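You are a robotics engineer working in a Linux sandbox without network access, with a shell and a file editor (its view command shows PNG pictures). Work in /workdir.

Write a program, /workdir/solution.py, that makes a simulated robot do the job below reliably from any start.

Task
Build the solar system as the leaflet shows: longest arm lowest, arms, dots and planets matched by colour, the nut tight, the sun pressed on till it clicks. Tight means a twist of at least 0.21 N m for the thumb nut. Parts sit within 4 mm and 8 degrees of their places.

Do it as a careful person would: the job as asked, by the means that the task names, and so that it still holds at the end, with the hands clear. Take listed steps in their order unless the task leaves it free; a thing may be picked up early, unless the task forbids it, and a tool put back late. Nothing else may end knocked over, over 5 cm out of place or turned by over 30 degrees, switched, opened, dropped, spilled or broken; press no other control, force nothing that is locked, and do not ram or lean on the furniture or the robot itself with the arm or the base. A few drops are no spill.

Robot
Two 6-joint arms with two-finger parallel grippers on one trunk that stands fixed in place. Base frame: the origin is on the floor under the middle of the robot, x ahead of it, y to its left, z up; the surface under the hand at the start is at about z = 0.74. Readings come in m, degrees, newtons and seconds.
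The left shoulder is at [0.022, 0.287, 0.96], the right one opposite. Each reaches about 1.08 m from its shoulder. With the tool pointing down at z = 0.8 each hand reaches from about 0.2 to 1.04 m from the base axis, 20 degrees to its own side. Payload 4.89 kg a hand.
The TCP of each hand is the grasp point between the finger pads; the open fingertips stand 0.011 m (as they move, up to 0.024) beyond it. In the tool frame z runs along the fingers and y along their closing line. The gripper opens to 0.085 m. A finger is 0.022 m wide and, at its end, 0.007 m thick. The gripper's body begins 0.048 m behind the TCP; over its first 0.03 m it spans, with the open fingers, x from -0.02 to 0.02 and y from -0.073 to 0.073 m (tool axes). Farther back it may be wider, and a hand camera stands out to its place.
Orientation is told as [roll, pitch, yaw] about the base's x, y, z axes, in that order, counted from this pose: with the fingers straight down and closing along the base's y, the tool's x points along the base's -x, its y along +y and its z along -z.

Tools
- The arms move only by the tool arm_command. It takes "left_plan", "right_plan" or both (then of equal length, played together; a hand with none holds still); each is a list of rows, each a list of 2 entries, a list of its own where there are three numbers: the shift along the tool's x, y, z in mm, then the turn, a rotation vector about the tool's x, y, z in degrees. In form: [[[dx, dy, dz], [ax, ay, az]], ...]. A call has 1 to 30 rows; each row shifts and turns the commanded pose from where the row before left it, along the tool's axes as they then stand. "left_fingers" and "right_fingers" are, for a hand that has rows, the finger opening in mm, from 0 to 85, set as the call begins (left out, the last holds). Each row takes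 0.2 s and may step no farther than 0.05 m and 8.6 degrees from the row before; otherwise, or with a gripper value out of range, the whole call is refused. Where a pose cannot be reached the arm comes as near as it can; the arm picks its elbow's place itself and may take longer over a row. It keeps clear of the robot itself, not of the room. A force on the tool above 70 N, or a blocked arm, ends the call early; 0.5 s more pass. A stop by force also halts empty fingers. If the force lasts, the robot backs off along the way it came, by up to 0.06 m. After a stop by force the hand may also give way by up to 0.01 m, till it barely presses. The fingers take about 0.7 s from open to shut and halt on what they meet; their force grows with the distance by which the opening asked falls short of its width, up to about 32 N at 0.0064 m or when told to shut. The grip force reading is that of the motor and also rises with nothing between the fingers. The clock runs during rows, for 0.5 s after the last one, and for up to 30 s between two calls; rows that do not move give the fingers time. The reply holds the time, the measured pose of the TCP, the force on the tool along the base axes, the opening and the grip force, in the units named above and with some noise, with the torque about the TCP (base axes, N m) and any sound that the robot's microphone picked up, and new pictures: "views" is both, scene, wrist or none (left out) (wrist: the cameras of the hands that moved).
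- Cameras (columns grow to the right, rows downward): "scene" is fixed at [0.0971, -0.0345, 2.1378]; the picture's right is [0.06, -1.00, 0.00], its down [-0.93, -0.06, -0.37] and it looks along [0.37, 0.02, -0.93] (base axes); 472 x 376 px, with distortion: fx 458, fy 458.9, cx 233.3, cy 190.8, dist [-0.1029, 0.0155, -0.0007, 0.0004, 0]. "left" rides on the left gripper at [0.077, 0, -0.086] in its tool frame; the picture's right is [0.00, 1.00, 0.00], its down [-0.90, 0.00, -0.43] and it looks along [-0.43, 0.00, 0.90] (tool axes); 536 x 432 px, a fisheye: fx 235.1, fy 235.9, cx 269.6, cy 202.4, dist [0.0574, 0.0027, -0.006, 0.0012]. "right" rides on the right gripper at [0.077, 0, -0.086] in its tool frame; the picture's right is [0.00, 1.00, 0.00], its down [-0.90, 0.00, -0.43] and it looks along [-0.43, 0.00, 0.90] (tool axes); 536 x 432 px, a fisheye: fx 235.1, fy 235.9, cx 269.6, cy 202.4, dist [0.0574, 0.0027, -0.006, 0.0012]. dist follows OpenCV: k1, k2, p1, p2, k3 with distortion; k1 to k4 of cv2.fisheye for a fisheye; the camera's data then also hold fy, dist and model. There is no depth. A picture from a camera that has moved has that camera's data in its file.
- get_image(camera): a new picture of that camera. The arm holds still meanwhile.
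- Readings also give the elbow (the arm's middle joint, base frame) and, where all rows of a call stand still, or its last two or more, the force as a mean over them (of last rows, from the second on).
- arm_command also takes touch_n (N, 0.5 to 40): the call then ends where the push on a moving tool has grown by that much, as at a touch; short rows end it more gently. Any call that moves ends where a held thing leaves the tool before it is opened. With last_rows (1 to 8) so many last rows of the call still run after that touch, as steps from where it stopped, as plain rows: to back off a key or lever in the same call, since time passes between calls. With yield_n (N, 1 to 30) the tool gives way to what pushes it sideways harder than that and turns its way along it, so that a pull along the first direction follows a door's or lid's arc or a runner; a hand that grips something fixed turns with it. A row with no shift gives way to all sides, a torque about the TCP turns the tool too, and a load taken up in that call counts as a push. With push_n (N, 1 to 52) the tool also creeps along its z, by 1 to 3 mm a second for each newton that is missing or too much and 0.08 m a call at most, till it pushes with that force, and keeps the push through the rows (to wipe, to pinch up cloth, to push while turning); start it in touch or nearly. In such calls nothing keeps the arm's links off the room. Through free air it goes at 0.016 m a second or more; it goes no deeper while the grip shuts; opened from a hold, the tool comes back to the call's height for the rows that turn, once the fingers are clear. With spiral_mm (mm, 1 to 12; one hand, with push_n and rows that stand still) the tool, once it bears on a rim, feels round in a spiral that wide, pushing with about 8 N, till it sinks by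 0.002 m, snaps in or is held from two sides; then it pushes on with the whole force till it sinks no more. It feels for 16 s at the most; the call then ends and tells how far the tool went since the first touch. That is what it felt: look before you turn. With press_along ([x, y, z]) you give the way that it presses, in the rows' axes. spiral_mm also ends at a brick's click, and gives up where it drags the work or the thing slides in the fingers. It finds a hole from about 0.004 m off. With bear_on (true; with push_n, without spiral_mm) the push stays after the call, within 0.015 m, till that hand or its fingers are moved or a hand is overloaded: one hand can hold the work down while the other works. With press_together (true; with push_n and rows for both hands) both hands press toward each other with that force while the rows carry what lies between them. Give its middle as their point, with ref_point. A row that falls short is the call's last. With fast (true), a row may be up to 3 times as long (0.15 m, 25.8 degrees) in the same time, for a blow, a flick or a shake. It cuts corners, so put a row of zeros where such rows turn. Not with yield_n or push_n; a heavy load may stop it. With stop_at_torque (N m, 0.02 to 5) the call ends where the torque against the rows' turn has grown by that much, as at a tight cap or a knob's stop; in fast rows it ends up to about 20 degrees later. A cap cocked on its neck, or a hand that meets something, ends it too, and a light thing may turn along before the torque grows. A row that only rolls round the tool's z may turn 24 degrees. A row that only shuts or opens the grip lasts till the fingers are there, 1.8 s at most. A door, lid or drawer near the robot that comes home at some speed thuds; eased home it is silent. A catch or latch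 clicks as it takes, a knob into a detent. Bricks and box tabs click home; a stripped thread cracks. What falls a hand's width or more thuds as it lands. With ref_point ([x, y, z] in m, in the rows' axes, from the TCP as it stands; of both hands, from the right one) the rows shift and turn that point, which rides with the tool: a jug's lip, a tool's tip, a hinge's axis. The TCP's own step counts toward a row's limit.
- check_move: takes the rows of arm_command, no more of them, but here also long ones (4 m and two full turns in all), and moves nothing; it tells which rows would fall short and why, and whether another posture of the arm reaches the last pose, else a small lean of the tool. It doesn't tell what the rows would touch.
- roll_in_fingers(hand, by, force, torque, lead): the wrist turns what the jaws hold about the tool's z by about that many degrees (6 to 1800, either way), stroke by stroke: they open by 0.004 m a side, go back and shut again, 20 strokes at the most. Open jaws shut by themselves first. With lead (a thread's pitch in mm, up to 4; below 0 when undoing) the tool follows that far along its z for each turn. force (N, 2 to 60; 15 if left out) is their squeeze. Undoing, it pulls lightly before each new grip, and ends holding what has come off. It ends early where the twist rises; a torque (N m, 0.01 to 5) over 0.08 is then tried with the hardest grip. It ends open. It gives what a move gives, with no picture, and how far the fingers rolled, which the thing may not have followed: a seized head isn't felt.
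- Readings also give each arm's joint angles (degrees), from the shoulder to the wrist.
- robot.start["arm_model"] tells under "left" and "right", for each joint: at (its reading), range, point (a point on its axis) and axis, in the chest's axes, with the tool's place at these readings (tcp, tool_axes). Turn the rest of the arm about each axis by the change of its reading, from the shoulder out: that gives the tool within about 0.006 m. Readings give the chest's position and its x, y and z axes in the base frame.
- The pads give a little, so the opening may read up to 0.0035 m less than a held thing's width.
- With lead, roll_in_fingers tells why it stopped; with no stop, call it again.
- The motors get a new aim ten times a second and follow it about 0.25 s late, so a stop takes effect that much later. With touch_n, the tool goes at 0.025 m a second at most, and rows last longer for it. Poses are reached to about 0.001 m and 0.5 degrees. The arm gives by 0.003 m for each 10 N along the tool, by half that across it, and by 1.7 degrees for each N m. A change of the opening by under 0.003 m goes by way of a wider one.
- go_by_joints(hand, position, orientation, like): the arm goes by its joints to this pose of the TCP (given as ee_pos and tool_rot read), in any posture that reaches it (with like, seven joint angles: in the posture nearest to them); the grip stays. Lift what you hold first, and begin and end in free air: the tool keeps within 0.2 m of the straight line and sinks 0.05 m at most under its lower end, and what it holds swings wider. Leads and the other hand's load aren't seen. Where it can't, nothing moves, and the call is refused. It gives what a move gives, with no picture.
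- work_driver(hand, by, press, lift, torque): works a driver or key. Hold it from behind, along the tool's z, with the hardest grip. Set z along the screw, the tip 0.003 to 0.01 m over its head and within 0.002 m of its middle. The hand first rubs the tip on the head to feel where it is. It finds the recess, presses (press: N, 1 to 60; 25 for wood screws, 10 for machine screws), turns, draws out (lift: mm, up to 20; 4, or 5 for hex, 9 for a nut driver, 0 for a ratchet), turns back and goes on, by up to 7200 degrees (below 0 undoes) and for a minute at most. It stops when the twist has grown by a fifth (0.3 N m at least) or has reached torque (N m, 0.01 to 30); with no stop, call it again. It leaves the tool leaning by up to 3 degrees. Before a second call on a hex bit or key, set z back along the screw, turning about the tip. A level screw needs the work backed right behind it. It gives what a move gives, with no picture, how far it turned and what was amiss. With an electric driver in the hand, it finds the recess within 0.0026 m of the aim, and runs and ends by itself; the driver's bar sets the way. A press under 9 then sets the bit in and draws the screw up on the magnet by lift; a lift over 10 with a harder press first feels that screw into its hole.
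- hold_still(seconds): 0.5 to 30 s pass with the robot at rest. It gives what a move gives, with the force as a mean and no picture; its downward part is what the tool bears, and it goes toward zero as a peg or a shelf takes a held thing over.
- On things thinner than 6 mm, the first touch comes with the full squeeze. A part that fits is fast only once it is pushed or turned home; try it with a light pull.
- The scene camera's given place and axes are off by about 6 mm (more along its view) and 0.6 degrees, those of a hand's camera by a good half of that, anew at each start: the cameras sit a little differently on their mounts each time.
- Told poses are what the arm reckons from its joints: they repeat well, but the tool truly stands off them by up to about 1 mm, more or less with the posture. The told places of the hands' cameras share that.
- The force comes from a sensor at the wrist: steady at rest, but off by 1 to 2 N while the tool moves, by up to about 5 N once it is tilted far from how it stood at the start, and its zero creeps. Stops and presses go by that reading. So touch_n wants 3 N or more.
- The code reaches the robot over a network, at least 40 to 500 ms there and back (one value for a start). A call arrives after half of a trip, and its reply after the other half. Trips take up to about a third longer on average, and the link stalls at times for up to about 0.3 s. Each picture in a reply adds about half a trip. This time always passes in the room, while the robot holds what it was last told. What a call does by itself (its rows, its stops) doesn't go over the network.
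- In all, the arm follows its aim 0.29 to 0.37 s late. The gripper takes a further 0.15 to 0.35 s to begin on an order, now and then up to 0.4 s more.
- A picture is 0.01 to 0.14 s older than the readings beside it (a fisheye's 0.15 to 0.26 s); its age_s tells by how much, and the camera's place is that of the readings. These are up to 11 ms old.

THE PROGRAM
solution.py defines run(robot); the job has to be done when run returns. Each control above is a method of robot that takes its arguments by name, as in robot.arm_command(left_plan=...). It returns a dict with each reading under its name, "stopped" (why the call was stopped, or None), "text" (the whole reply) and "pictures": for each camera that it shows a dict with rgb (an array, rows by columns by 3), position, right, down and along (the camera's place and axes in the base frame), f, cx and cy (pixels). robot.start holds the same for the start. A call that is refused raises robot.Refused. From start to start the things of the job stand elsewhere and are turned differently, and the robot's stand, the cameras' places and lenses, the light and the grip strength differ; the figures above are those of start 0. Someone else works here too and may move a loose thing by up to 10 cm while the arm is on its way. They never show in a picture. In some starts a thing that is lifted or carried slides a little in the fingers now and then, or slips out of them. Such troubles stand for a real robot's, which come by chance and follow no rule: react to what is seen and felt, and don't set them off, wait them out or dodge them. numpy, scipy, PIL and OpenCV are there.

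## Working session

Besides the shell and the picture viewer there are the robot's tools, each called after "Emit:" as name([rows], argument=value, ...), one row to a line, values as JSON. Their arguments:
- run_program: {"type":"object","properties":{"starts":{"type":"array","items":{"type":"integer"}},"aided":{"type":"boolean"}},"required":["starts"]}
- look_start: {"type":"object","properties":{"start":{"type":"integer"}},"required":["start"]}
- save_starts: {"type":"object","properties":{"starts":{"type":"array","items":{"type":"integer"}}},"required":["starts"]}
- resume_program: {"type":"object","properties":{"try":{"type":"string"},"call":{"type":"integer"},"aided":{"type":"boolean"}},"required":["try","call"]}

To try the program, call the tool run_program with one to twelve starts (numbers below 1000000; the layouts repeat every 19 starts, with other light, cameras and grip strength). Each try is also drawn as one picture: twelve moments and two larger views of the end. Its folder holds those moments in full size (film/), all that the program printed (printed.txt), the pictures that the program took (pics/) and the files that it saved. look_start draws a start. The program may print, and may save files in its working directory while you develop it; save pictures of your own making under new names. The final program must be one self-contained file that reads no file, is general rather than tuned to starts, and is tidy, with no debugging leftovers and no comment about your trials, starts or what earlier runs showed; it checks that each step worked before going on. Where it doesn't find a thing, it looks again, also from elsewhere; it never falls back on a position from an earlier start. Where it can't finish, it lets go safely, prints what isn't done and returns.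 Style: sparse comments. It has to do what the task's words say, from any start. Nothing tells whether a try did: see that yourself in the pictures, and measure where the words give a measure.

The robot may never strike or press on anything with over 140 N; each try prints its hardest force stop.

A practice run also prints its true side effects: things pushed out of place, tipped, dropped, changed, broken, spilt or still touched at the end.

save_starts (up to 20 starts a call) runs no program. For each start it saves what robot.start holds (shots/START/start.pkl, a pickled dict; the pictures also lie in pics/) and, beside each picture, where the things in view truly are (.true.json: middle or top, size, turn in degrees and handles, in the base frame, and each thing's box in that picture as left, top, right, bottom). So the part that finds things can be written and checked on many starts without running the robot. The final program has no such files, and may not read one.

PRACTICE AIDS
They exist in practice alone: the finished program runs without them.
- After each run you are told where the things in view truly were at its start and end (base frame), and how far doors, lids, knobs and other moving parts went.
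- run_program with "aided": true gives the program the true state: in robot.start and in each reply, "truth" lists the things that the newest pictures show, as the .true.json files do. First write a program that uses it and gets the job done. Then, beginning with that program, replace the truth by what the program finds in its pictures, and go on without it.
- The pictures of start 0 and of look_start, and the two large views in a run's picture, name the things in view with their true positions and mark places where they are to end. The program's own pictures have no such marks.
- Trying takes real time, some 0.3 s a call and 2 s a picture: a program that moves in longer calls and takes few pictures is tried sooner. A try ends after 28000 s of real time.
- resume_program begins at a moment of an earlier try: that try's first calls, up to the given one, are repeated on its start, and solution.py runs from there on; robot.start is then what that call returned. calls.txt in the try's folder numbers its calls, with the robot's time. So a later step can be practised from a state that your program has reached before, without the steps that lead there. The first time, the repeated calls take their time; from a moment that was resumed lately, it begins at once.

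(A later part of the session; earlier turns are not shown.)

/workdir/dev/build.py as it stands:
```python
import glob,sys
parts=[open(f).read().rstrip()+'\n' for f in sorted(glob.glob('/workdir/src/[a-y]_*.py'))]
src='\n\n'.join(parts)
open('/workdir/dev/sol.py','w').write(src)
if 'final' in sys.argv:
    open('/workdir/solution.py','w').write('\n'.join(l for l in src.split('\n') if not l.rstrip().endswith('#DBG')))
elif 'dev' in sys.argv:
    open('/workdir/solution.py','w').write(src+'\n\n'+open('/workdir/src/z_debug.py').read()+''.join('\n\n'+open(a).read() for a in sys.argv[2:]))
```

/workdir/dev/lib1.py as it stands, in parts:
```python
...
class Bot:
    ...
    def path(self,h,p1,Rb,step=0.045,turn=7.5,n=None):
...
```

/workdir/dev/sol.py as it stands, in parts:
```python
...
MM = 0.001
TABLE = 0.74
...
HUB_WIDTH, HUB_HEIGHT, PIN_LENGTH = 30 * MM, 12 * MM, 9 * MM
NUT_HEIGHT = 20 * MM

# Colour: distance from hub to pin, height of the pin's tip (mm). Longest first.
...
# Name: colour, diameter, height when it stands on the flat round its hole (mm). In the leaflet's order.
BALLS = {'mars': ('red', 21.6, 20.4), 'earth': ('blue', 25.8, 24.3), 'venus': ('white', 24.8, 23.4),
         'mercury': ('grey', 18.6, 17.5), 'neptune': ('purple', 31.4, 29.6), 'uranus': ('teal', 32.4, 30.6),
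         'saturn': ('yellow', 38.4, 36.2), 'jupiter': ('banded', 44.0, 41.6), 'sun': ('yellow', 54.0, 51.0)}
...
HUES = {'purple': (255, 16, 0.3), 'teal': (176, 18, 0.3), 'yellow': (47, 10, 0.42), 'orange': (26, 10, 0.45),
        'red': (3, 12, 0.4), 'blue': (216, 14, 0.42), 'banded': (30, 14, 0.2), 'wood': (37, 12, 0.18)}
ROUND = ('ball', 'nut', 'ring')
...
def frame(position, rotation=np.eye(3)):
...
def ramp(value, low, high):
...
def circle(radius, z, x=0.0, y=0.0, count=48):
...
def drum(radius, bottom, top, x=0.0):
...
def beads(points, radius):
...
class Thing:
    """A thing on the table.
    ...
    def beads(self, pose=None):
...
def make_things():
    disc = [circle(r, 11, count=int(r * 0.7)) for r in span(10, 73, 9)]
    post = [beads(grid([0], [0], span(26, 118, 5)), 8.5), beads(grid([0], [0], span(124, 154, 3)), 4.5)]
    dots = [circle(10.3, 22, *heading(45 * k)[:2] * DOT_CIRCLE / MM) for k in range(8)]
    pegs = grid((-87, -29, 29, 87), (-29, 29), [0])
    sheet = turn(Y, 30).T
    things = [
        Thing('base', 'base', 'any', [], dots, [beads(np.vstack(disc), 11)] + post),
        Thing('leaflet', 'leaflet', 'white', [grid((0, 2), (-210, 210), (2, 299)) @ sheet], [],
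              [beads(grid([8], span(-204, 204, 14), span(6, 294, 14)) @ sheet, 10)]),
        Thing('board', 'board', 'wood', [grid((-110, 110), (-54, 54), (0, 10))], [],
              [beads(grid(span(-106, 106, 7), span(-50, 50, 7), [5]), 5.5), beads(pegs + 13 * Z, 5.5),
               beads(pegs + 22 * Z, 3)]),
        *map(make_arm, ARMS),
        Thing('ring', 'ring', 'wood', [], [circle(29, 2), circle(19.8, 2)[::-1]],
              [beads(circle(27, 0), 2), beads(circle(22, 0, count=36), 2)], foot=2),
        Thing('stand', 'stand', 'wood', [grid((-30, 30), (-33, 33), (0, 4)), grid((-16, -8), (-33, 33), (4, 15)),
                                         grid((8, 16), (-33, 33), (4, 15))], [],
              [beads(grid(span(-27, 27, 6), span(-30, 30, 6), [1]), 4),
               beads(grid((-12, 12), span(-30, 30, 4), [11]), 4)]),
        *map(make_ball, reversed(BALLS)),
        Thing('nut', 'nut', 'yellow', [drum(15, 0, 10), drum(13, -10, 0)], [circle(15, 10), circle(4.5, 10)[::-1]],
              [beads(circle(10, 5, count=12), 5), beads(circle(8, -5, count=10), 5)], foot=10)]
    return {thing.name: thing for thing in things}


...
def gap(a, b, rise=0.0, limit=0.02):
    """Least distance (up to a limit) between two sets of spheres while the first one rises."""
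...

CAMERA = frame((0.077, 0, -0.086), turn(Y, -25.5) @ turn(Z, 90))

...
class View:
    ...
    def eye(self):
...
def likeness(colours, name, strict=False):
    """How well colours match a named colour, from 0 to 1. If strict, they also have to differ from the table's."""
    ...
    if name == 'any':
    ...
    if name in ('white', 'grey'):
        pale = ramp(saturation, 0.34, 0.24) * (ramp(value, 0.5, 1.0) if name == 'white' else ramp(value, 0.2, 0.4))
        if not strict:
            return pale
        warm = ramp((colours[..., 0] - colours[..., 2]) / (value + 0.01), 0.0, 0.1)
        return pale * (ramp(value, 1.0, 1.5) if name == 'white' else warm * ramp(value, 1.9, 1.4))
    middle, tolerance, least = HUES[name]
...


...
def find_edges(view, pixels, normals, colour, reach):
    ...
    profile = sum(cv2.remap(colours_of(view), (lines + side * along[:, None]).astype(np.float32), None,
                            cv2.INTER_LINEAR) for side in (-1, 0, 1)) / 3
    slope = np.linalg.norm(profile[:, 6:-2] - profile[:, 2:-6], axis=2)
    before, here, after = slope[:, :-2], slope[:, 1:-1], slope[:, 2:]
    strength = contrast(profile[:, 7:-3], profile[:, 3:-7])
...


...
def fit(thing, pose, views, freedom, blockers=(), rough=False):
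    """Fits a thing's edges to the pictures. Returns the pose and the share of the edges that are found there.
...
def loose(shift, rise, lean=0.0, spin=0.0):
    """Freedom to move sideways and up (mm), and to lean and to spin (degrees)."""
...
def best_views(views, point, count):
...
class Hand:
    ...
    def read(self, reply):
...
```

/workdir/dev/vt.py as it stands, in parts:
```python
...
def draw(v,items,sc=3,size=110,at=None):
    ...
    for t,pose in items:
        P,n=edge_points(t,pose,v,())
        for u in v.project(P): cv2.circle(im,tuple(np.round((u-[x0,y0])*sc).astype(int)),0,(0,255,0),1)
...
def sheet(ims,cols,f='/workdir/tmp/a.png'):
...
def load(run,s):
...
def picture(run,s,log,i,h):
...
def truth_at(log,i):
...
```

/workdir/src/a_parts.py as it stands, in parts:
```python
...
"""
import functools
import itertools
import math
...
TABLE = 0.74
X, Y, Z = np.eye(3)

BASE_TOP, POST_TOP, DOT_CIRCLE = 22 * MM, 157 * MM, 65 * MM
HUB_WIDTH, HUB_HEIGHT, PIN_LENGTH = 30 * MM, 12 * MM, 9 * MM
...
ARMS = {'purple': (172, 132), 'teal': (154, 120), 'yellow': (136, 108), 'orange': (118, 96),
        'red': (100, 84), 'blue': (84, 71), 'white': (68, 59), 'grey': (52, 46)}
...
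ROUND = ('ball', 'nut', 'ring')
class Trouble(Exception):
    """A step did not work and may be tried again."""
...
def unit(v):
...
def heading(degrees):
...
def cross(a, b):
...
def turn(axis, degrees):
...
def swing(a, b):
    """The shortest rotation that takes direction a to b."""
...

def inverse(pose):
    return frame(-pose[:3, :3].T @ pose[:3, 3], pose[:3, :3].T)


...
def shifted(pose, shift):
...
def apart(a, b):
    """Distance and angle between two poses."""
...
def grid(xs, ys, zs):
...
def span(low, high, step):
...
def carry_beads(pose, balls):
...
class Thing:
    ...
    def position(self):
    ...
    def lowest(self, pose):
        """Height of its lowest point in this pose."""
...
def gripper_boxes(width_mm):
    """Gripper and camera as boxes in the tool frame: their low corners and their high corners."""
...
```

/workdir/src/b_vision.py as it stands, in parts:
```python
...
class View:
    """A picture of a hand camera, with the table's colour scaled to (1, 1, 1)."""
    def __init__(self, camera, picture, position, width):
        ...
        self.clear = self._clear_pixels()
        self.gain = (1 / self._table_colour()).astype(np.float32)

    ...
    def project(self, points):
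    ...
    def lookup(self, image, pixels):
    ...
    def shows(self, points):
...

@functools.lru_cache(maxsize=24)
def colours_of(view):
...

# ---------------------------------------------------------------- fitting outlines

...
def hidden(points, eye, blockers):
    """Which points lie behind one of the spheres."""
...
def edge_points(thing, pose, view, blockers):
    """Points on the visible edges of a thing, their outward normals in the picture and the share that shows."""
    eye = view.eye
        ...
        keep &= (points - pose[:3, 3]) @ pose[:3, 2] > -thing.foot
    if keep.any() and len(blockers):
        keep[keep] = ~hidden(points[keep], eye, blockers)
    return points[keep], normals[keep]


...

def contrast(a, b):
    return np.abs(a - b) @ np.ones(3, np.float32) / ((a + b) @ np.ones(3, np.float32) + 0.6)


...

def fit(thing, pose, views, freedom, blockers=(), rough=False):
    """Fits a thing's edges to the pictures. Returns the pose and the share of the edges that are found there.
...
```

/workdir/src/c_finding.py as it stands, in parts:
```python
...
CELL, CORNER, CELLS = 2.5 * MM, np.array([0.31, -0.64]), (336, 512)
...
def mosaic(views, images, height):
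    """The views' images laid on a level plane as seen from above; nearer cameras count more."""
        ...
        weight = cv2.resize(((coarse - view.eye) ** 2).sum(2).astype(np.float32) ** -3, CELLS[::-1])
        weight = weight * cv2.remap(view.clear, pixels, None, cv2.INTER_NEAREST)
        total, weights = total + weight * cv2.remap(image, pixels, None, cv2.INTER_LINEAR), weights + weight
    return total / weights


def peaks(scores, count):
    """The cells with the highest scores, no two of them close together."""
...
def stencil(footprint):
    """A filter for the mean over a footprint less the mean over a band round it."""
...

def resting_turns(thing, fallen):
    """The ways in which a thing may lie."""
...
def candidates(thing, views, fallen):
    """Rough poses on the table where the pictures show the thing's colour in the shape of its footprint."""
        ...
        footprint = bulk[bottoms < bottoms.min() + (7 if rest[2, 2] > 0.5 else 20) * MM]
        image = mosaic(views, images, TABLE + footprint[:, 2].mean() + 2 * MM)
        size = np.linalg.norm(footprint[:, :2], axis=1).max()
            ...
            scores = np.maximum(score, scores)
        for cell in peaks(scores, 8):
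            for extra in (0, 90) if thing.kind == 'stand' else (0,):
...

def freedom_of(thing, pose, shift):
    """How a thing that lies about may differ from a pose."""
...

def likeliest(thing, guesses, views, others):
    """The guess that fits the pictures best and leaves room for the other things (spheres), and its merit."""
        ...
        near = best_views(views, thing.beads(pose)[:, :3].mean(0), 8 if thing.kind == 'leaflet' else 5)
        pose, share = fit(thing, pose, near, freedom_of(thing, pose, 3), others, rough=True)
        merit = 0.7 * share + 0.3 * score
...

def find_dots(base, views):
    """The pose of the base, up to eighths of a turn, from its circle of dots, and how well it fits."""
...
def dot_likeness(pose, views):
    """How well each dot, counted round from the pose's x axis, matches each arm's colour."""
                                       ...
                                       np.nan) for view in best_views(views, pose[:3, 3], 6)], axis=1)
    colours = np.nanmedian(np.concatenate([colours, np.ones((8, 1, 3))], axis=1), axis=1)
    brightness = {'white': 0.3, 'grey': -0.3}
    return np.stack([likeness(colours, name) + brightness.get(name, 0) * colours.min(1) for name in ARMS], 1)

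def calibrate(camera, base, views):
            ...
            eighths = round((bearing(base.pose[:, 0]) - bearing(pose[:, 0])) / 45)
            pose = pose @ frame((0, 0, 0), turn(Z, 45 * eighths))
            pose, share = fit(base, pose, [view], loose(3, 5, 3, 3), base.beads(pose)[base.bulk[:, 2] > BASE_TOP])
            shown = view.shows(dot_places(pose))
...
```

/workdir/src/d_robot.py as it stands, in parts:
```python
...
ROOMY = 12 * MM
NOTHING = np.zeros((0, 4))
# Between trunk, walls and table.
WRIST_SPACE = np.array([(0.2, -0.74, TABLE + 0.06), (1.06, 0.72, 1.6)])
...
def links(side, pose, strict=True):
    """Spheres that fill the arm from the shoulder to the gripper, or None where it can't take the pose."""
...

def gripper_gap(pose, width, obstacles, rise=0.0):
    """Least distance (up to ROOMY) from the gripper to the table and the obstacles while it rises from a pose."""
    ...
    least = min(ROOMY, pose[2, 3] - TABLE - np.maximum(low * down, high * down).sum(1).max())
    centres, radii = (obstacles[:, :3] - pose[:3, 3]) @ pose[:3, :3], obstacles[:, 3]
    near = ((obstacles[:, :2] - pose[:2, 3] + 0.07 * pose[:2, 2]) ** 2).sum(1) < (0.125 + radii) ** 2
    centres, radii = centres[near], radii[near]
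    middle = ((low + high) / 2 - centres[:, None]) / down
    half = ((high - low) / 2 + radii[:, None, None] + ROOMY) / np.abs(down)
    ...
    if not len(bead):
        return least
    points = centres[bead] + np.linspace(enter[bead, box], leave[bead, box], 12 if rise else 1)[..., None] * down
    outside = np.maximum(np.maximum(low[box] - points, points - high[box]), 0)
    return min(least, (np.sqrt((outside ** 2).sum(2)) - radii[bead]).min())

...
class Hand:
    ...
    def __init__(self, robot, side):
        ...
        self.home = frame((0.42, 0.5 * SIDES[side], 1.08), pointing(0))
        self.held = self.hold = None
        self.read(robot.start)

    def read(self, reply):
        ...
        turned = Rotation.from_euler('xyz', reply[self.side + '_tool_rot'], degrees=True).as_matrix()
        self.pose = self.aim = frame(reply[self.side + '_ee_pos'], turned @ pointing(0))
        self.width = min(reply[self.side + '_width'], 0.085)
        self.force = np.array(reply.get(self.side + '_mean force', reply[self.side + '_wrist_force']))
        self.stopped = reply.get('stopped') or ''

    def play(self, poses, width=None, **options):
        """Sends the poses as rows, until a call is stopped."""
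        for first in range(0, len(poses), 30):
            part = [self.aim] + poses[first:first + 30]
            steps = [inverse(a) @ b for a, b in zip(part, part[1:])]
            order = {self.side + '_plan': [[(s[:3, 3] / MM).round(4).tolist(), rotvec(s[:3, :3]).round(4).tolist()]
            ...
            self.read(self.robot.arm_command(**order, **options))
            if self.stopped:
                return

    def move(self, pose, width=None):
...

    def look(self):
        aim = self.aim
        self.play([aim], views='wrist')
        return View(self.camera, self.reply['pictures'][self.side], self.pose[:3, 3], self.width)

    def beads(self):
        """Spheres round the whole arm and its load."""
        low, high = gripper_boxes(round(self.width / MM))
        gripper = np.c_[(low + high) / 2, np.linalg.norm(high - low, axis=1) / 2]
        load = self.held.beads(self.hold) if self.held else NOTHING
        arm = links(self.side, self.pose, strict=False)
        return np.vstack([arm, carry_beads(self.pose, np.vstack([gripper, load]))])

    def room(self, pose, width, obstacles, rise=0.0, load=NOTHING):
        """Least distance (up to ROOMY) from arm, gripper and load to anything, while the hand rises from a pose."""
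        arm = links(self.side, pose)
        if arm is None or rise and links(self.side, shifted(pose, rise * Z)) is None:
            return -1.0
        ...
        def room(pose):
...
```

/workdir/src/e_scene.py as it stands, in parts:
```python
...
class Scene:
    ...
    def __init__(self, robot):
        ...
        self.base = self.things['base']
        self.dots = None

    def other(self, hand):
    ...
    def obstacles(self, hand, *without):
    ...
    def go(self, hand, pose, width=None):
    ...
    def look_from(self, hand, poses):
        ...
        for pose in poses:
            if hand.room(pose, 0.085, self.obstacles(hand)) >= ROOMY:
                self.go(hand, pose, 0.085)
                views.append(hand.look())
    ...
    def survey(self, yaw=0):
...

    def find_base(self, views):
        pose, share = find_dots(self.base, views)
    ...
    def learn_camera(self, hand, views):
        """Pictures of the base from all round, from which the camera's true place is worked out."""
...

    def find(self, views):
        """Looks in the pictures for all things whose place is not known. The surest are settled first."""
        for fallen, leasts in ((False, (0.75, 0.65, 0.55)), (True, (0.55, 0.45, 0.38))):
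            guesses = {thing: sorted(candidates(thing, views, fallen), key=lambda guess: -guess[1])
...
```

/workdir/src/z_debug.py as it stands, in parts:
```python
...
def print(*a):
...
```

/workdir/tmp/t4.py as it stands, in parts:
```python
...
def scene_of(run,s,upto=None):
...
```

View /workdir/tmp/a.png

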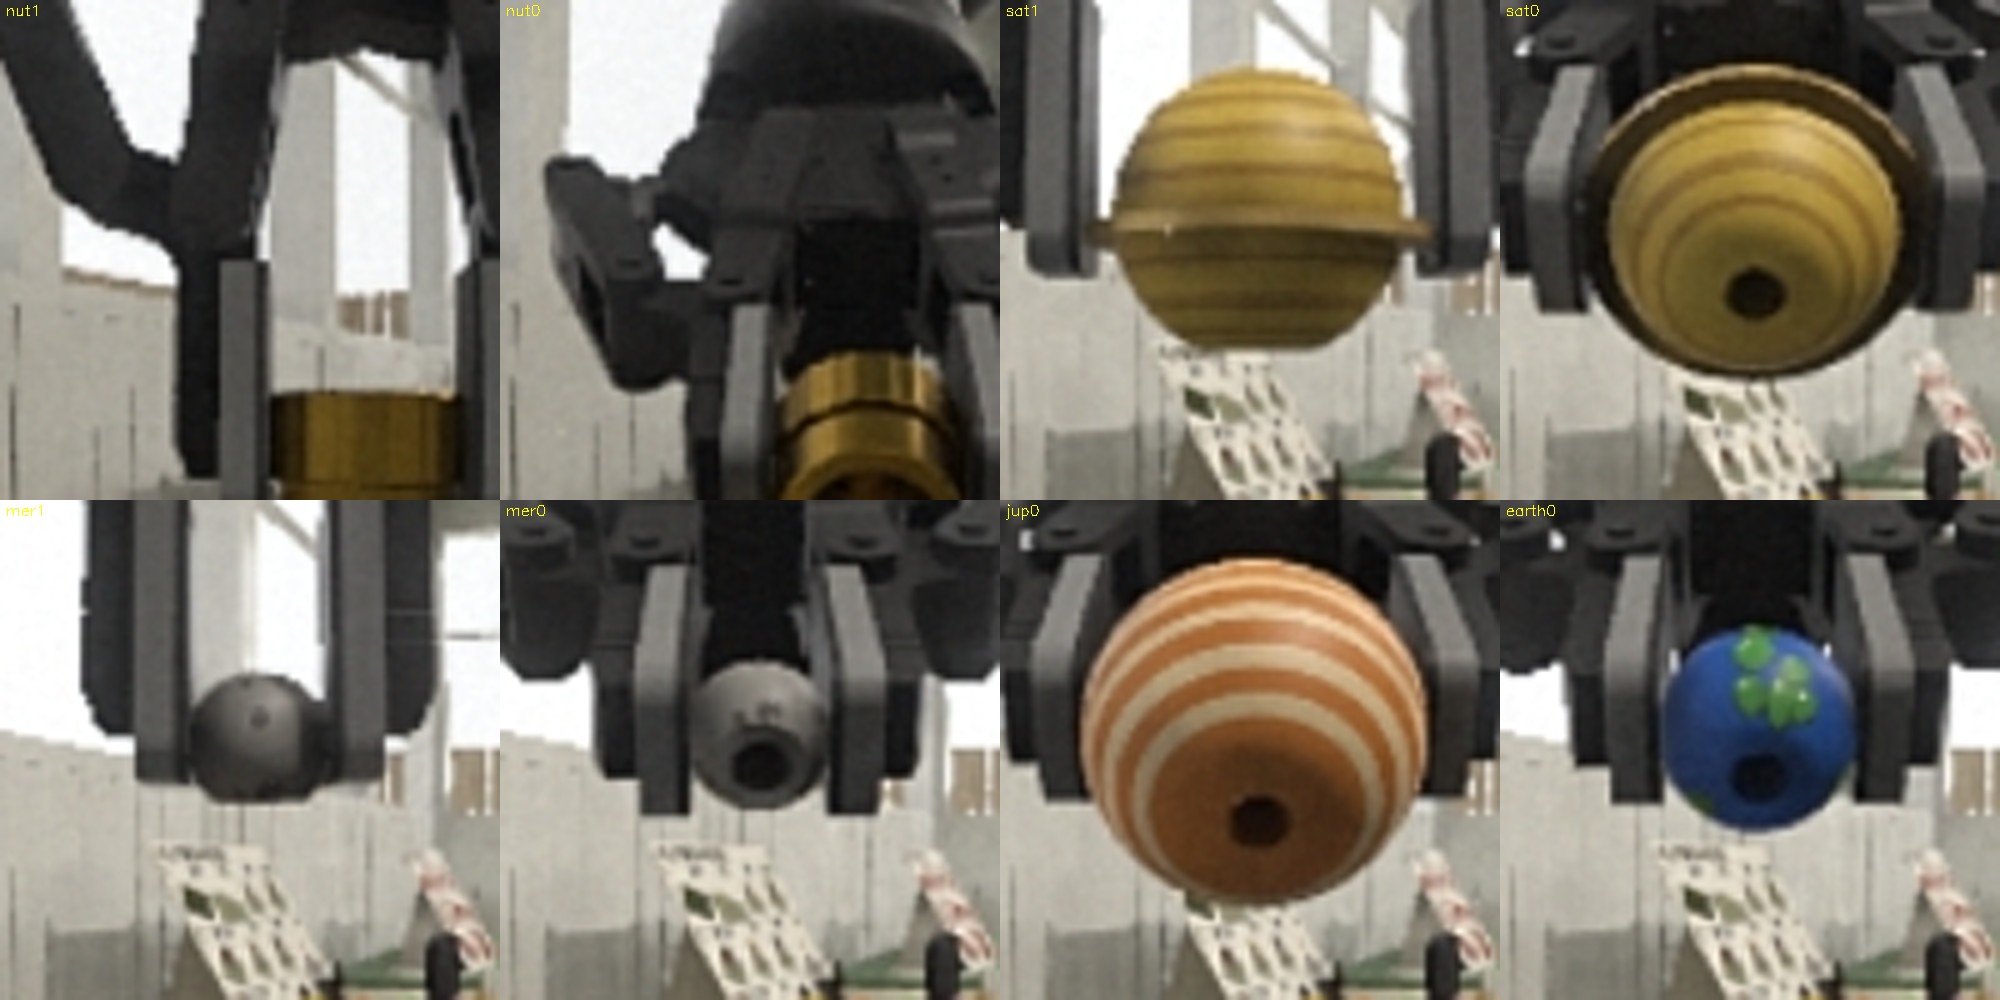

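```bash
cd /workdir && python3 - <<'E'
s=open('src/a_parts.py').read()
s=s.replace("'earth': ('blue', 25.8, 24.3)","'earth': ('blue', 25.6, 24.2)").replace("('purple', 31.4, 29.6)","('purple', 31.0, 29.4)").replace("('teal', 32.4, 30.6)","('teal', 32.0, 30.4)")
s=s.replace("NUT_HEIGHT = 20 * MM\n","")
s=s.replace("""[drum(15, 0, 10), drum(13, -10, 0)], [circle(15, 10), circle(4.5, 10)[::-1]],
              [beads(circle(10, 5, count=12), 5), beads(circle(8, -5, count=10), 5)], foot=10)]""","""[drum(15, -1, 11), drum(13, -11, -1)], [circle(15, 11), circle(4, 11)[::-1]],
              [beads(circle(9, 5, count=12), 6), beads(circle(8, -6, count=10), 5)], foot=11)]""")
s=s.replace("Thing('ring', 'ring', 'wood'","Thing('ring', 'ring', 'cream'")
s=s.replace("'banded': (30, 14, 0.2), 'wood': (37, 12, 0.18)}","'banded': (30, 16, 0.16), 'wood': (37, 12, 0.18),\n        'cream': (43, 18, 0.1)}")
open('src/a_parts.py','w').write(s)
s=open('src/b_vision.py').read()
s=s.replace("""    slope = np.linalg.norm(profile[:, 6:-2] - profile[:, 2:-6], axis=2)
""","""    change = profile[:, 6:-2] - profile[:, 2:-6]
    # Shadows change only the brightness, so that counts less than the hue.
    slope = np.linalg.norm(change - LW * change.mean(2, keepdims=True), axis=2)
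""")
s=s.replace("""        pale = ramp(saturation, 0.34, 0.24) * (ramp(value, 0.5, 1.0) if name == 'white' else ramp(value, 0.2, 0.4))
        if not strict:
            return pale
        warm = ramp((colours[..., 0] - colours[..., 2]) / (value + 0.01), 0.0, 0.1)
""","""        pale = ramp(saturation, 0.36, 0.26) * (ramp(value, 0.3, 0.7) if name == 'white' else ramp(value, 0.1, 0.35))
        warm = ramp((colours[..., 0] - colours[..., 2]) / (value + 0.01), 0.0, 0.1)
        if not strict:
            return pale * (1 - WW + WW * warm)
""")
s=s.replace("for side in (-1, 0, 1)) / 3","for side in SS) / len(SS)")
s=s.replace("CAMERA = frame(","LW, WW, SS = 0, 0, (-1,0,1)\nCAMERA = frame(")
open('src/b_vision.py','w').write(s)
E
python3 dev/build.py; cat > tmp/t7.py <<'E'
import sys; sys.path.insert(0,'/workdir/dev')
from vt import *
import sol
D=pickle.load(open('/workdir/tmp/D.pkl','rb'))[:-1]; T=make_things()
names=['mercury','venus','earth','mars','neptune','jupiter','sun','nut','grey arm','white arm','purple arm']
print(names)
for LW,WW,SS in [(0,0,(-1,0,1)),(.5,0,(-1,0,1)),(.7,0,(-1,0,1)),(.85,0,(-1,0,1)),(.7,.5,(-1,0,1)),(.85,.5,(-1,0,1)),(.85,.5,(-2,-1,0,1,2)),(.95,.5,(-2,-1,0,1,2))]:
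    sol.LW,sol.WW,sol.SS=LW,WW,SS; E={n:[] for n in names}
    for P,V,tr in D:
        for n in names:
            t=T[n]; p=P[n].copy()
            if n in tr and tr[n][1]>3: continue
            z=TABLE+t.foot+(0.01 if p[2,3]>TABLE+t.foot+0.006 else 0); p[2,3]=z
            if n=='nut': p[:3,:3]=np.eye(3)
            q,sh=fit(t,p,best_views(V,p[:3,3],4),loose(3,3,0,2*(t.kind=='arm')))
            E[n].append(((q[2,3]-z)*1000,sh))
    print(LW,WW,len(SS),' | '.join('%.1f±%.1f %.2f'%(np.mean(e,0)[0],np.std(e,0)[0],np.mean(e,0)[1]) for e in E.values()))
E
python3 tmp/t7.py
```

```text
['mercury', 'venus', 'earth', 'mars', 'neptune', 'jupiter', 'sun', 'nut', 'grey arm', 'white arm', 'purple arm']
0 0 3 -0.8±0.9 0.68 | 0.6±0.4 0.95 | 0.4±0.8 0.78 | -0.1±0.5 0.97 | 0.5±0.3 0.92 | 1.1±0.5 0.97 | -0.1±0.3 0.97 | 0.1±0.4 0.88 | -0.4±0.5 0.84 | -0.2±0.4 0.84 | 0.9±0.7 0.93
0.5 0 3 -0.8±0.9 0.71 | 0.6±0.4 0.96 | 0.6±0.8 0.78 | 0.2±0.5 0.98 | 0.5±0.3 0.97 | 1.0±0.5 0.98 | -0.1±0.3 0.98 | 0.1±0.3 0.85 | -0.4±0.5 0.84 | -0.2±0.4 0.84 | 1.1±0.6 0.93
0.7 0 3 -0.8±0.8 0.73 | 0.6±0.4 0.96 | 0.6±0.8 0.78 | 0.3±0.5 0.97 | 0.6±0.2 0.97 | 0.9±0.5 0.99 | -0.0±0.3 0.98 | 0.0±0.4 0.81 | -0.4±0.5 0.84 | -0.2±0.4 0.85 | 1.0±0.6 0.93
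0.85 0 3 -0.7±0.8 0.76 | 0.6±0.5 0.97 | 0.7±0.8 0.77 | 0.4±0.5 0.98 | 0.6±0.3 0.98 | 0.8±0.5 0.99 | -0.0±0.3 0.98 | -0.1±0.5 0.79 | -0.4±0.5 0.85 | -0.2±0.4 0.86 | 1.0±0.6 0.93
0.7 0.5 3 -0.6±0.6 0.71 | 0.7±0.4 0.96 | 0.6±0.8 0.78 | 0.3±0.5 0.97 | 0.6±0.2 0.97 | 0.9±0.5 0.99 | -0.0±0.3 0.98 | 0.0±0.4 0.81 | -0.4±0.5 0.84 | 0.1±0.5 0.85 | 1.0±0.6 0.93
0.85 0.5 3 -0.4±0.5 0.75 | 0.7±0.4 0.97 | 0.7±0.8 0.77 | 0.4±0.5 0.98 | 0.6±0.3 0.98 | 0.8±0.5 0.99 | -0.0±0.3 0.98 | -0.1±0.5 0.79 | -0.3±0.5 0.85 | 0.1±0.5 0.87 | 1.0±0.6 0.93
0.85 0.5 5 -0.7±0.8 0.74 | 0.5±0.4 0.97 | 0.6±0.7 0.80 | 0.3±0.5 0.97 | 0.6±0.3 0.98 | 0.8±0.5 0.99 | -0.0±0.3 0.98 | -0.1±0.5 0.78 | -0.4±0.5 0.84 | 0.0±0.5 0.86 | 0.9±0.6 0.93
0.95 0.5 5 -0.4±0.7 0.82 | 0.4±0.5 0.98 | 0.6±0.8 0.80 | 0.4±0.5 0.97 | 0.6±0.3 0.99 | 0.7±0.5 0.99 | -0.1±0.3 0.98 | -0.2±0.4 0.77 | -0.3±0.4 0.82 | -0.1±0.5 0.87 | 0.9±0.7 0.93
```

```bash
cd /workdir && python3 - <<'E'
s=open('src/b_vision.py').read()
s=s.replace("LW, WW, SS = 0, 0, (-1,0,1)\n","").replace("LW * change","0.85 * change").replace("(1 - WW + WW * warm)","(0.5 + 0.5 * warm)").replace("for side in SS) / len(SS)","for side in (-1, 0, 1)) / 3")
s=s.replace("""        self.gain = (1 /""","""        self.held, self.load = None, NOTHING
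        self.gain = (1 /""")
s=s.replace("""    if keep.any() and len(blockers):
""","""    if thing is not view.held:
        blockers = np.vstack([blockers, view.load])
    if keep.any() and len(blockers):
""")
s=s.replace("blockers=(), rough","blockers=NOTHING, rough")
s=s.replace("a thing, their outward normals in the picture and the share that shows.","a thing, and their outward normals in the picture.")
open('src/b_vision.py','w').write(s)

s=open('src/a_parts.py').read()
s=s.replace("X, Y, Z = np.eye(3)\n","X, Y, Z = np.eye(3)\nNOTHING = np.zeros((0, 4))\n")
s=s.replace("import functools\n","import collections\nimport functools\n")
s=s.replace('''def inverse(''','''def spun(degrees):
    return frame((0, 0, 0), turn(Z, degrees))


def inverse(''')
open('src/a_parts.py','w').write(s)

s=open('src/c_finding.py').read()
s=s.replace("""        weight = weight * cv2.remap(view.clear, pixels, None, cv2.INTER_NEAREST)
        total, weights = total + weight * cv2.remap(image, pixels, None, cv2.INTER_LINEAR), weights + weight
    return total / weights
""","""        weight = (weight * cv2.remap(view.clear, pixels, None, cv2.INTER_NEAREST)).T
        total, weights = total + weight * cv2.remap(image, pixels, None, cv2.INTER_LINEAR).T, weights + weight
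    return np.ascontiguousarray((total / weights).T)
""")
s=s.replace('''def resting_turns(''','''def roundness(image, radius):
    """How well the edges of a mosaic follow a circle round each cell."""
    dx, dy = np.gradient(image, axis=(0, 1))
    power = (dx * dx + dy * dy).sum(2) + 0.004
    x, y = np.mgrid[-14:15, -14:15] * CELL
    band, phase = np.exp(-((np.hypot(x, y) - radius) / CELL) ** 2), 2 * np.arctan2(y, x)
    return (cv2.filter2D((dx * dx - dy * dy).sum(2) / power, -1, band * np.cos(phase) / band.sum())
            + cv2.filter2D(2 * (dx * dy).sum(2) / power, -1, band * np.sin(phase) / band.sum()))


def resting_turns(''')
a=s.index("        image = mosaic(views, images, TABLE + footprint"); b=s.index("        for cell in peaks(scores, 8)")
s=s[:a]+'''        level = TABLE + footprint[:, 2].mean() + 3 * MM
        image = mosaic(views, images, level)
        size = (np.linalg.norm(footprint[:, :2], axis=1) + footprint[:, 3]).max()
        scores, turns = cv2.filter2D(image, -1, stencil(footprint)), np.zeros(CELLS)
        if thing.kind in ROUND and abs(rest[2, 2]) > 0.5:
            inside = cv2.filter2D(image, -1, np.maximum(stencil(footprint), 0))
            outline = roundness(mosaic(views, map(colours_of, views), level), size)
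            scores = 0.6 * scores + 0.5 * outline * ramp(inside, 0, 0.5)
        else:
            limit = {'leaflet': 50, 'board': 90, 'stand': 45}.get(thing.kind, 180)
            for yaw in span(-limit, limit, math.degrees(7 * MM / size)):
                score = cv2.filter2D(image, -1, stencil(carry_beads(spun(yaw), footprint)))
                turns[score > scores] = yaw
                scores = np.maximum(score, scores)
'''+s[b:]
a=s.index("def freedom_of"); b=s.index("def likeliest")
s=s[:a]+'''def locate(thing, pose, views, others, shift):
    """Fits a thing that lies within a few times this shift (mm) of a pose."""
    if thing.kind in ROUND:
        freedom = loose(shift, shift * 2, shift * 3 if thing.bodies or thing.rims else 0)
    elif pose[2, 2] < 0.99:
        freedom = loose(shift, shift, shift * 2, shift)
    else:
        freedom = loose(shift, 0.3, 0, shift * (2 if thing.kind == 'stand' else 0.7))
    starts = [pose]
    if thing.name == 'saturn':
        starts += [frame(pose[:3, 3], turn(heading(yaw), lean)) for yaw in range(0, 360, 60) for lean in (40, 80)]
    fits = [fit(thing, start, views, freedom, others, rough=True) for start in starts]
    return max(fits, key=lambda found: found[1] + 0.03 * (found is fits[0]))


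'''+s[b:]
s=s.replace("fit(thing, pose, near, freedom_of(thing, pose, 3), others, rough=True)","locate(thing, pose, near, others, 3)")
s=s.replace("pose @ frame((0, 0, 0), turn(Z, 45 * eighths))","pose @ spun(45 * eighths)")
s=s.replace('''def find_dots(''','''def find_hole(ball, centre, view):
    """The direction from a ball's centre to its hole, or None if the hole does not face the camera."""
    brightness = colours_of(view).max(2)
    radius = (4.6 if ball.name == 'sun' else 3.3) * MM
    facing = swing(Z, view.eye - centre)
    rings = np.stack([circle(r, ball.foot, count=16) for r in (radius / 3, radius - 0.8 * MM, radius + 0.9 * MM)])

    def rings_at(spots):
        z = np.c_[spots, np.sqrt(1 - (spots ** 2).sum(1))]
        x = unit(np.cross(Y, z))
        points = centre + rings.reshape(-1, 3) @ np.stack([x, np.cross(z, x), z], 1) @ facing.T
        pixels = view.project(points).astype(np.float32)
        values = cv2.remap(brightness, pixels, None, cv2.INTER_LINEAR) * view.lookup(view.clear, pixels).min(1)[:, None]
        return z @ facing.T, *values.reshape(-1, 3, 16).transpose(1, 0, 2)

    step = 0.5 * MM / ball.foot
    spots = grid(span(-0.85, 0.85, step), span(-0.85, 0.85, step), [0])[:, :2]
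    spots = spots[np.linalg.norm(spots, axis=1) < 0.85]
    _, middle, inner, outer = rings_at(spots)
    rim = np.percentile(outer, 25, axis=1)
    darkness = (rim - np.maximum(middle.mean(1), inner.mean(1))) / (rim + 0.08)
    fine = grid(span(-step, step, step / 5), span(-step, step, step / 5), [0])[:, :2]
    directions, _, inner, outer = rings_at(spots[darkness.argmax()] + fine)
    find_hole.darkness = darkness.max()  #DBG
    return directions[np.argmax(outer.mean(1) - inner.mean(1))] if darkness.max() > 0.25 else None


def find_dots(''')
open('src/c_finding.py','w').write(s)

s=open('src/d_robot.py').read()
s=s.replace("NOTHING = np.zeros((0, 4))\n","")
a=s.index("def gripper_gap"); b=s.index("    centres, radii = (obs")
s=s[:a]+'''def gripper_bottom(pose, width):
    low, high = gripper_boxes(round(width / MM))
    return pose[2, 3] + np.minimum(low * pose[2, :3], high * pose[2, :3]).sum(1).min()


@functools.lru_cache(maxsize=None)
def gripper_beads(width_mm):
    found = []
    for low, high in zip(*gripper_boxes(width_mm)):
        cell = (high - low) / np.ceil((high - low) / 0.028)
        found.append(beads(grid(*map(np.arange, low + cell / 2, high, cell)), np.linalg.norm(cell) / 2))
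    return np.vstack(found)


def gripper_gap(pose, width, obstacles, rise=0.0):
    """Least distance (up to ROOMY) from the gripper to the obstacles while it rises from a pose.

    The pads are placed exactly and have to work close to things, so their distance counts threefold.
    """
    low, high = gripper_boxes(round(width / MM))
    down = -pose[2, :3] + 1e-9
'''+s[b:]
s=s.replace("""    centres, radii = centres[near], radii[near]
""","""    near &= obstacles[:, 2] + radii + ROOMY > gripper_bottom(pose, width)
    centres, radii = centres[near], radii[near]
""")
s=s.replace("""        return least
    points = centres""","""        return ROOMY
    points = centres""")
s=s.replace("    return min(least, (np.sqrt((outside ** 2).sum(2)) - radii[bead]).min())","    return min(ROOMY, ((np.sqrt((outside ** 2).sum(2)) - radii[bead]) * np.where((box == 0) | (box == 5), 3, 1)).min())")
s=s.replace("""        low, high = gripper_boxes(round(self.width / MM))
        gripper = np.c_[(low + high) / 2, np.linalg.norm(high - low, axis=1) / 2]
        load = self.held.beads(self.hold) if self.held else NOTHING
        arm = links(self.side, self.pose, strict=False)
        return np.vstack([arm, carry_beads(self.pose, np.vstack([gripper, load]))])
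""","""        gripper = np.vstack([gripper_beads(round(self.width / MM)), self.load()])
        return np.vstack([links(self.side, self.pose, strict=False), carry_beads(self.pose, gripper)])
""")
s=s.replace('''        aim = self.aim
        self.play([aim], views='wrist')
        return View(self.camera, self.reply['pictures'][self.side], self.pose[:3, 3], self.width)
''','''        self.play([self.pose], views='wrist')
        view = View(self.camera, self.reply['pictures'][self.side], self.pose[:3, 3], self.width)
        view.held, view.load = self.held, carry_beads(view.tool, self.load())
        return view

    def load(self):
        return self.held.beads(self.hold) if self.held else NOTHING
''')
s=s.replace('''    def look(self):''','''    def rise(self, distance):
        self.move(shifted(self.pose, distance * Z))

    def lower(self, height, force, step=5 * MM):
        """Goes straight down until the TCP is at this height or something is touched. Returns the way left."""
        depths = span(0, max(self.pose[2, 3] - height, 1e-4), step)[1:]
        self.play([shifted(self.pose, -depth * Z) for depth in depths], touch_n=force)
        return self.pose[2, 3] - height

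    def grip(self, width):
        self.play([self.pose] * 2, width)

    def look(self):''')
s=s.replace("self.pose = self.aim = frame","self.pose = frame").replace("self.aim","self.pose")
s=s.replace("""        for first in range(0, len(poses), 30):
            part = [self.pose] + poses[first:first + 30]
""","""        poses = [self.pose] + poses
        for first in range(0, len(poses) - 1, 30):
            part = poses[first:first + 31]
""")
s=s.replace("""            if self.stopped:
                return
""","""            if 'left the tool' in self.stopped and self.held:
                raise Trouble('%s slipped out of the fingers' % self.held.name)
            if self.stopped:
                return
""")
s=s.replace("""        self.stopped = reply.get('stopped') or ''
""","""        self.stopped = reply.get('stopped') or ''
        self.heard += str(reply.get('heard') or '')
""").replace("""        self.held = self.hold = None
""","""        self.held = self.hold = None
        self.heard = ''
""")
s=s.replace("""        load = self.held.beads(self.hold) if self.held else NOTHING
        opening""","""        load = self.load()
        opening""")
s=s.replace("if arm is None or rise and links(self.side, shifted(pose, rise * Z)) is None:","if arm is None or gripper_bottom(pose, width) < TABLE or links(self.side, shifted(pose, rise * Z)) is None:")
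open('src/d_robot.py','w').write(s)

s=open('src/e_scene.py').read()
s=s.replace("""            if hand.room(pose, 0.085, self.obstacles(hand)) >= ROOMY:
                self.go(hand, pose, 0.085)""","""            if hand.room(pose, 0.085, self.obstacles(hand), load=hand.load()) >= ROOMY:
                self.go(hand, pose, None if hand.held else 0.085)""")
s=s.replace("pose @ frame((0, 0, 0), turn(Z, 45 * eighths))\n        self.base.pose = pose","pose @ spun(45 * eighths)\n        self.place_base(pose)")
s=s.replace('''    def find_base(''','''    def place_base(self, pose):
        for thing in self.things.values():
            if thing.mounted:
                thing.pose = pose @ inverse(self.base.pose) @ thing.pose
        self.base.pose = pose

    def find_base(''')
s=s.replace('''    def find(self, views):
        """Looks in the pictures for all things whose place is not known. The surest are settled first."""
        for fallen, leasts in ((False, (0.75, 0.65, 0.55)), (True, (0.55, 0.45, 0.38))):''','''    def find(self, views, thorough=True):
        """Looks in the pictures for all things whose place is not known. The surest are settled first."""
        for fallen, leasts in [(False, (0.75, 0.65, 0.55))] + [(True, (0.55, 0.48, 0.42))] * thorough:''')
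s+='''
    def first_look(self):
        """Finds everything, and learns the cameras' places, the dots' colours and where parts may be put down."""
        views = []
        for yaw in (0, -60, 60):
            views += self.survey(yaw)
            if find_dots(self.base, views)[1] >= 0.4:
                break
        self.find_base(views)
        leaflet = self.things['leaflet']
        guesses = sorted(candidates(leaflet, views, False), key=lambda guess: -guess[1])
        leaflet.pose = likeliest(leaflet, guesses, views, self.beads())[0]
        for hand in reversed(self.hands):
            close = self.learn_camera(hand, views)
            views += close
        self.dots = dict(zip(ARMS, linear_sum_assignment(-dot_likeness(self.base.pose, close).T)[1]))
        self.find(views)
        if any(thing.pose is None for thing in self.things.values()):
            self.find(views + self.survey(-60))
        spots = self.beads(leaflet)[:, :2]
        self.area = spots.min(0), spots.max(0)

    def look_again(self):
        """A new look at the whole table, each time from other places."""
        views = self.survey(next(self.survey_yaws))
        self.find_base(views)
        for thing in self.lying():
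            if not self.confirm(thing, best_views(views, thing.beads()[:, :3].mean(0), 5)):
                thing.pose = None
        self.find(views)

    def lying(self):
        held = [hand.held for hand in self.hands]
        return [thing for thing in self.things.values() if thing.pose is not None and not thing.mounted
                and thing not in held and thing.kind not in ('base', 'leaflet')]

    def confirm(self, thing, views):
        """Whether a thing still lies where it did, or nearly; its pose is brought up to date."""
        others = self.beads(thing)
        for shift in (1, 4):
            pose, share = locate(thing, thing.pose, views, others, shift)
            thing.share = share  #DBG
            if share > 0.5 and thing.lowest(pose) > TABLE - 4 * MM:
                thing.pose = pose
                return True
        return False

    def follow_base(self, views):
        """Brings the pose of the base up to date. Returns how far it has moved."""
        before = self.base.pose
        for attempt in range(2):
            others = np.vstack([self.beads(self.base), self.base.beads()[self.base.bulk[:, 2] > BASE_TOP]])
            start = shifted(self.base.pose, (TABLE - self.base.position[2]) * Z)
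            pose, share = fit(self.base, start, views, loose(3, 0.5, 0, 2), others)
            self.base.share = share  #DBG
            if share > 0.5:
                self.place_base(pose)
                distance, turned = apart(before, pose)
                return distance + turned * MM
            self.find_base(views[-1:])
        raise Trouble('the base is not clearly seen')

    def follow_neighbours(self, views, point, *without):
        """Brings up to date the things near a point that the pictures show well."""
        gone = {}
        for thing in self.lying():
            spots, others = thing.beads()[:, :3], self.beads(thing)
            if thing not in without and np.linalg.norm(spots[:, :2] - point[:2], axis=1).min() < 0.2:
                spots = spots[::1 + len(spots) // 20]
                showing = [view for view in views if np.mean(
                    view.shows(spots) & ~hidden(spots, view.eye, np.vstack([others, view.load]))) > 0.7]
                before = thing.pose
                if showing and not self.confirm(thing, showing):
                    gone[thing] = before
                elif len(showing) < 2 and np.abs(thing.beads() - thing.beads(before)).max() < 4 * MM:
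                    thing.pose = before
        for thing in gone:
            thing.pose = None
        if gone:
            self.find(views, thorough=False)
            print('gone', [(t.name, round(t.share, 2), t.pose is not None and round(apart(t.pose, p)[0], 3)) for t, p in gone.items()])  #DBG
        for thing, pose in gone.items():
            if thing.pose is None:
                thing.pose = pose
'''
s=s.replace("        self.dots = None\n","        self.dots = self.area = None\n        self.survey_yaws = itertools.cycle((-30, 40, -80, 0))\n")
open('src/e_scene.py','w').write(s)
E
sed -i 's/edge_points(t,pose,v,())/edge_points(t,pose,v,NOTHING)/' dev/vt.py
python3 dev/build.py; python3 tmp/t4.py 9:2 9:5 9:6 9:7 9:8 9:9 9:10 9:11
```

```text
2 21s leaflet 0.60 ; mercury 0.61 ; venus 0.96 [-0.8 -1.   2.4]; nut 0.59 
5 20s grey arm 0.52 
6 20s 
7 20s leaflet 0.59 ; earth 0.76 [-0.9  0.9  2.4]
8 24s leaflet 0.58 ; ring 0.45 [ -3.9  -2.8 -14. ]
9 26s 
10 21s leaflet 0.61 ; ring 0.60 [-0.9 -1.  -1.2]; jupiter MISSING
11 21s grey arm 0.44 ; ring 0.59 [-0.1 -0.1 -1.6]; mercury 0.62 
```

```bash
cd /workdir && python3 - <<'E'
s=open('src/b_vision.py').read()
a=s.index("@functools.lru_cache(maxsize=24)"); b=s.index("# ---------------------------------------------------------------- fitting")
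s=s[:a]+'''@functools.lru_cache(maxsize=48)
def colours_of(view):
    """Red, green and blue as shares of the table's, and whether the pixel is overexposed."""
    glare = ramp(view.rgb[..., :2].min(2).astype(np.float32), 228, 248)
    return cv2.GaussianBlur(np.dstack([view.rgb * view.gain, glare]), (0, 0), 0.6)


def likeness(colours, name, strict=False):
    """How well colours match a named colour, from 0 to 1. If strict, they also have to differ from the table's."""
    rgb, glare = np.ascontiguousarray(colours[..., :3], np.float32), colours[..., 3]
    if name == 'any':
        return np.ones_like(glare)
    hue, saturation, value = np.moveaxis(cv2.cvtColor(rgb.reshape(1, -1, 3), cv2.COLOR_RGB2HSV).reshape(rgb.shape), -1, 0)
    if name in HUES:
        middle, tolerance, least = HUES[name]
        off = np.abs((hue - middle + 180) % 360 - 180)
        match = ramp(off, tolerance + 6, tolerance - 2) * ramp(saturation, least * 0.6, least) * ramp(value, 0.1, 0.2)
    else:
        match = ramp(saturation, 0.36, 0.26) * (ramp(value, 0.3, 0.7) if name == 'white' else ramp(value, 0.1, 0.35))
        # The table's grey is bluer than that of the parts.
        warm = ramp((rgb[..., 0] - rgb[..., 2]) / (value + 0.01), -0.01, 0.08)
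        if strict:
            match *= ramp(value, 1.0, 1.5) if name == 'white' else warm * ramp(value, 1.9, 1.4)
        else:
            match *= 0.75 + 0.25 * warm
    return np.maximum(match, 0.8 * glare) if name in ('white', 'cream', 'wood', 'banded', 'yellow') else match


'''+s[b:]
s=s.replace("np.abs(a - b) @ np.ones(3, np.float32) / ((a + b) @ np.ones(3, np.float32) + 0.6)","np.abs(a - b) @ channels / ((a + b) @ channels + 0.6)").replace("def contrast(a, b):\n","def contrast(a, b):\n    channels = np.float32([1, 1, 1, 0])\n")
s=s.replace("change = profile[:, 6:-2] - profile[:, 2:-6]","change = profile[:, 6:-2, :3] - profile[:, 2:-6, :3]")
open('src/b_vision.py','w').write(s)
s=open('src/c_finding.py').read()
s=s.replace("colours_of(view).max(2)","colours_of(view)[..., :3].max(2)").replace("np.gradient(image, axis","np.gradient(image[..., :3], axis")
s=s.replace("np.ones((8, 1, 3))","np.full((8, 1, 4), 0.5)").replace("colours.min(1) for name","colours[:, 1] for name")
open('src/c_finding.py','w').write(s)
E
python3 dev/build.py; python3 tmp/t4.py 9:5 9:8 9:10 9:11; cat > tmp/t8.py <<'E'
import sys; sys.path.insert(0,'/workdir/tmp')
from t4 import *
run,s,n=sys.argv[1:4]
log,sc,V=scene_of(run,s); sc.find(V); tr=truth_at(log,99); t=sc.things[n]; ims=[]
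for p,score in sorted(candidates(t,V,False),key=lambda g:-g[1])[:3]+([(tr[n][0],0)] if n in tr else []):
    vs=best_views(V,p[:3,3],5); q,sh=locate(t,p,vs,sc.beads(t),3); print(p[:3,3]*1000,round(score,2),q[:3,3]*1000,round(sh,2),gap(t.beads(q),sc.beads(t)))
    ims+=[draw(v,[(t,q)],3,70) for v in vs]
sheet(ims,5)
E
python3 tmp/t8.py 9 10 jupiter
```

```text
5 16s grey arm 0.55 
8 18s leaflet 0.58 
10 17s leaflet 0.61 ; ring 0.60 [-0.9 -1.  -1.2]; jupiter MISSING
11 23s grey arm 0.46 ; ring 0.59 [-0.1 -0.1 -1.6]
[670.  -52.5 759.6] 0.73 [667.47 -65.6  746.11] 0.14 -0.02498811265865473
[ 617.5 -427.5  759.6] 0.66 [ 619.33 -426.48  755.16] 0.73 -0.03821804690839828
[577.5 245.  759.6] 0.56 [581.8  253.76 746.37] 0.27 -0.026257819878102995
[ 625.   -350.    774.28] 0 [ 624.31 -349.92  776.11] 0.78 0.0012843544737864143
```

```bash
cd /workdir && python3 tmp/t8.py 9 11 "grey arm"
```

```text
[ 435.  -317.5  740. ] 0.36 [ 442.41 -323.37  739.87] 0.5 0.02
[485. -75. 740.] 0.35 [485.74 -83.01 739.8 ] 0.75 -0.011829447527301674
[1097.5 -137.5  740. ] 0.34 [1097.5 -137.5  740. ] 0.0 0.02
```

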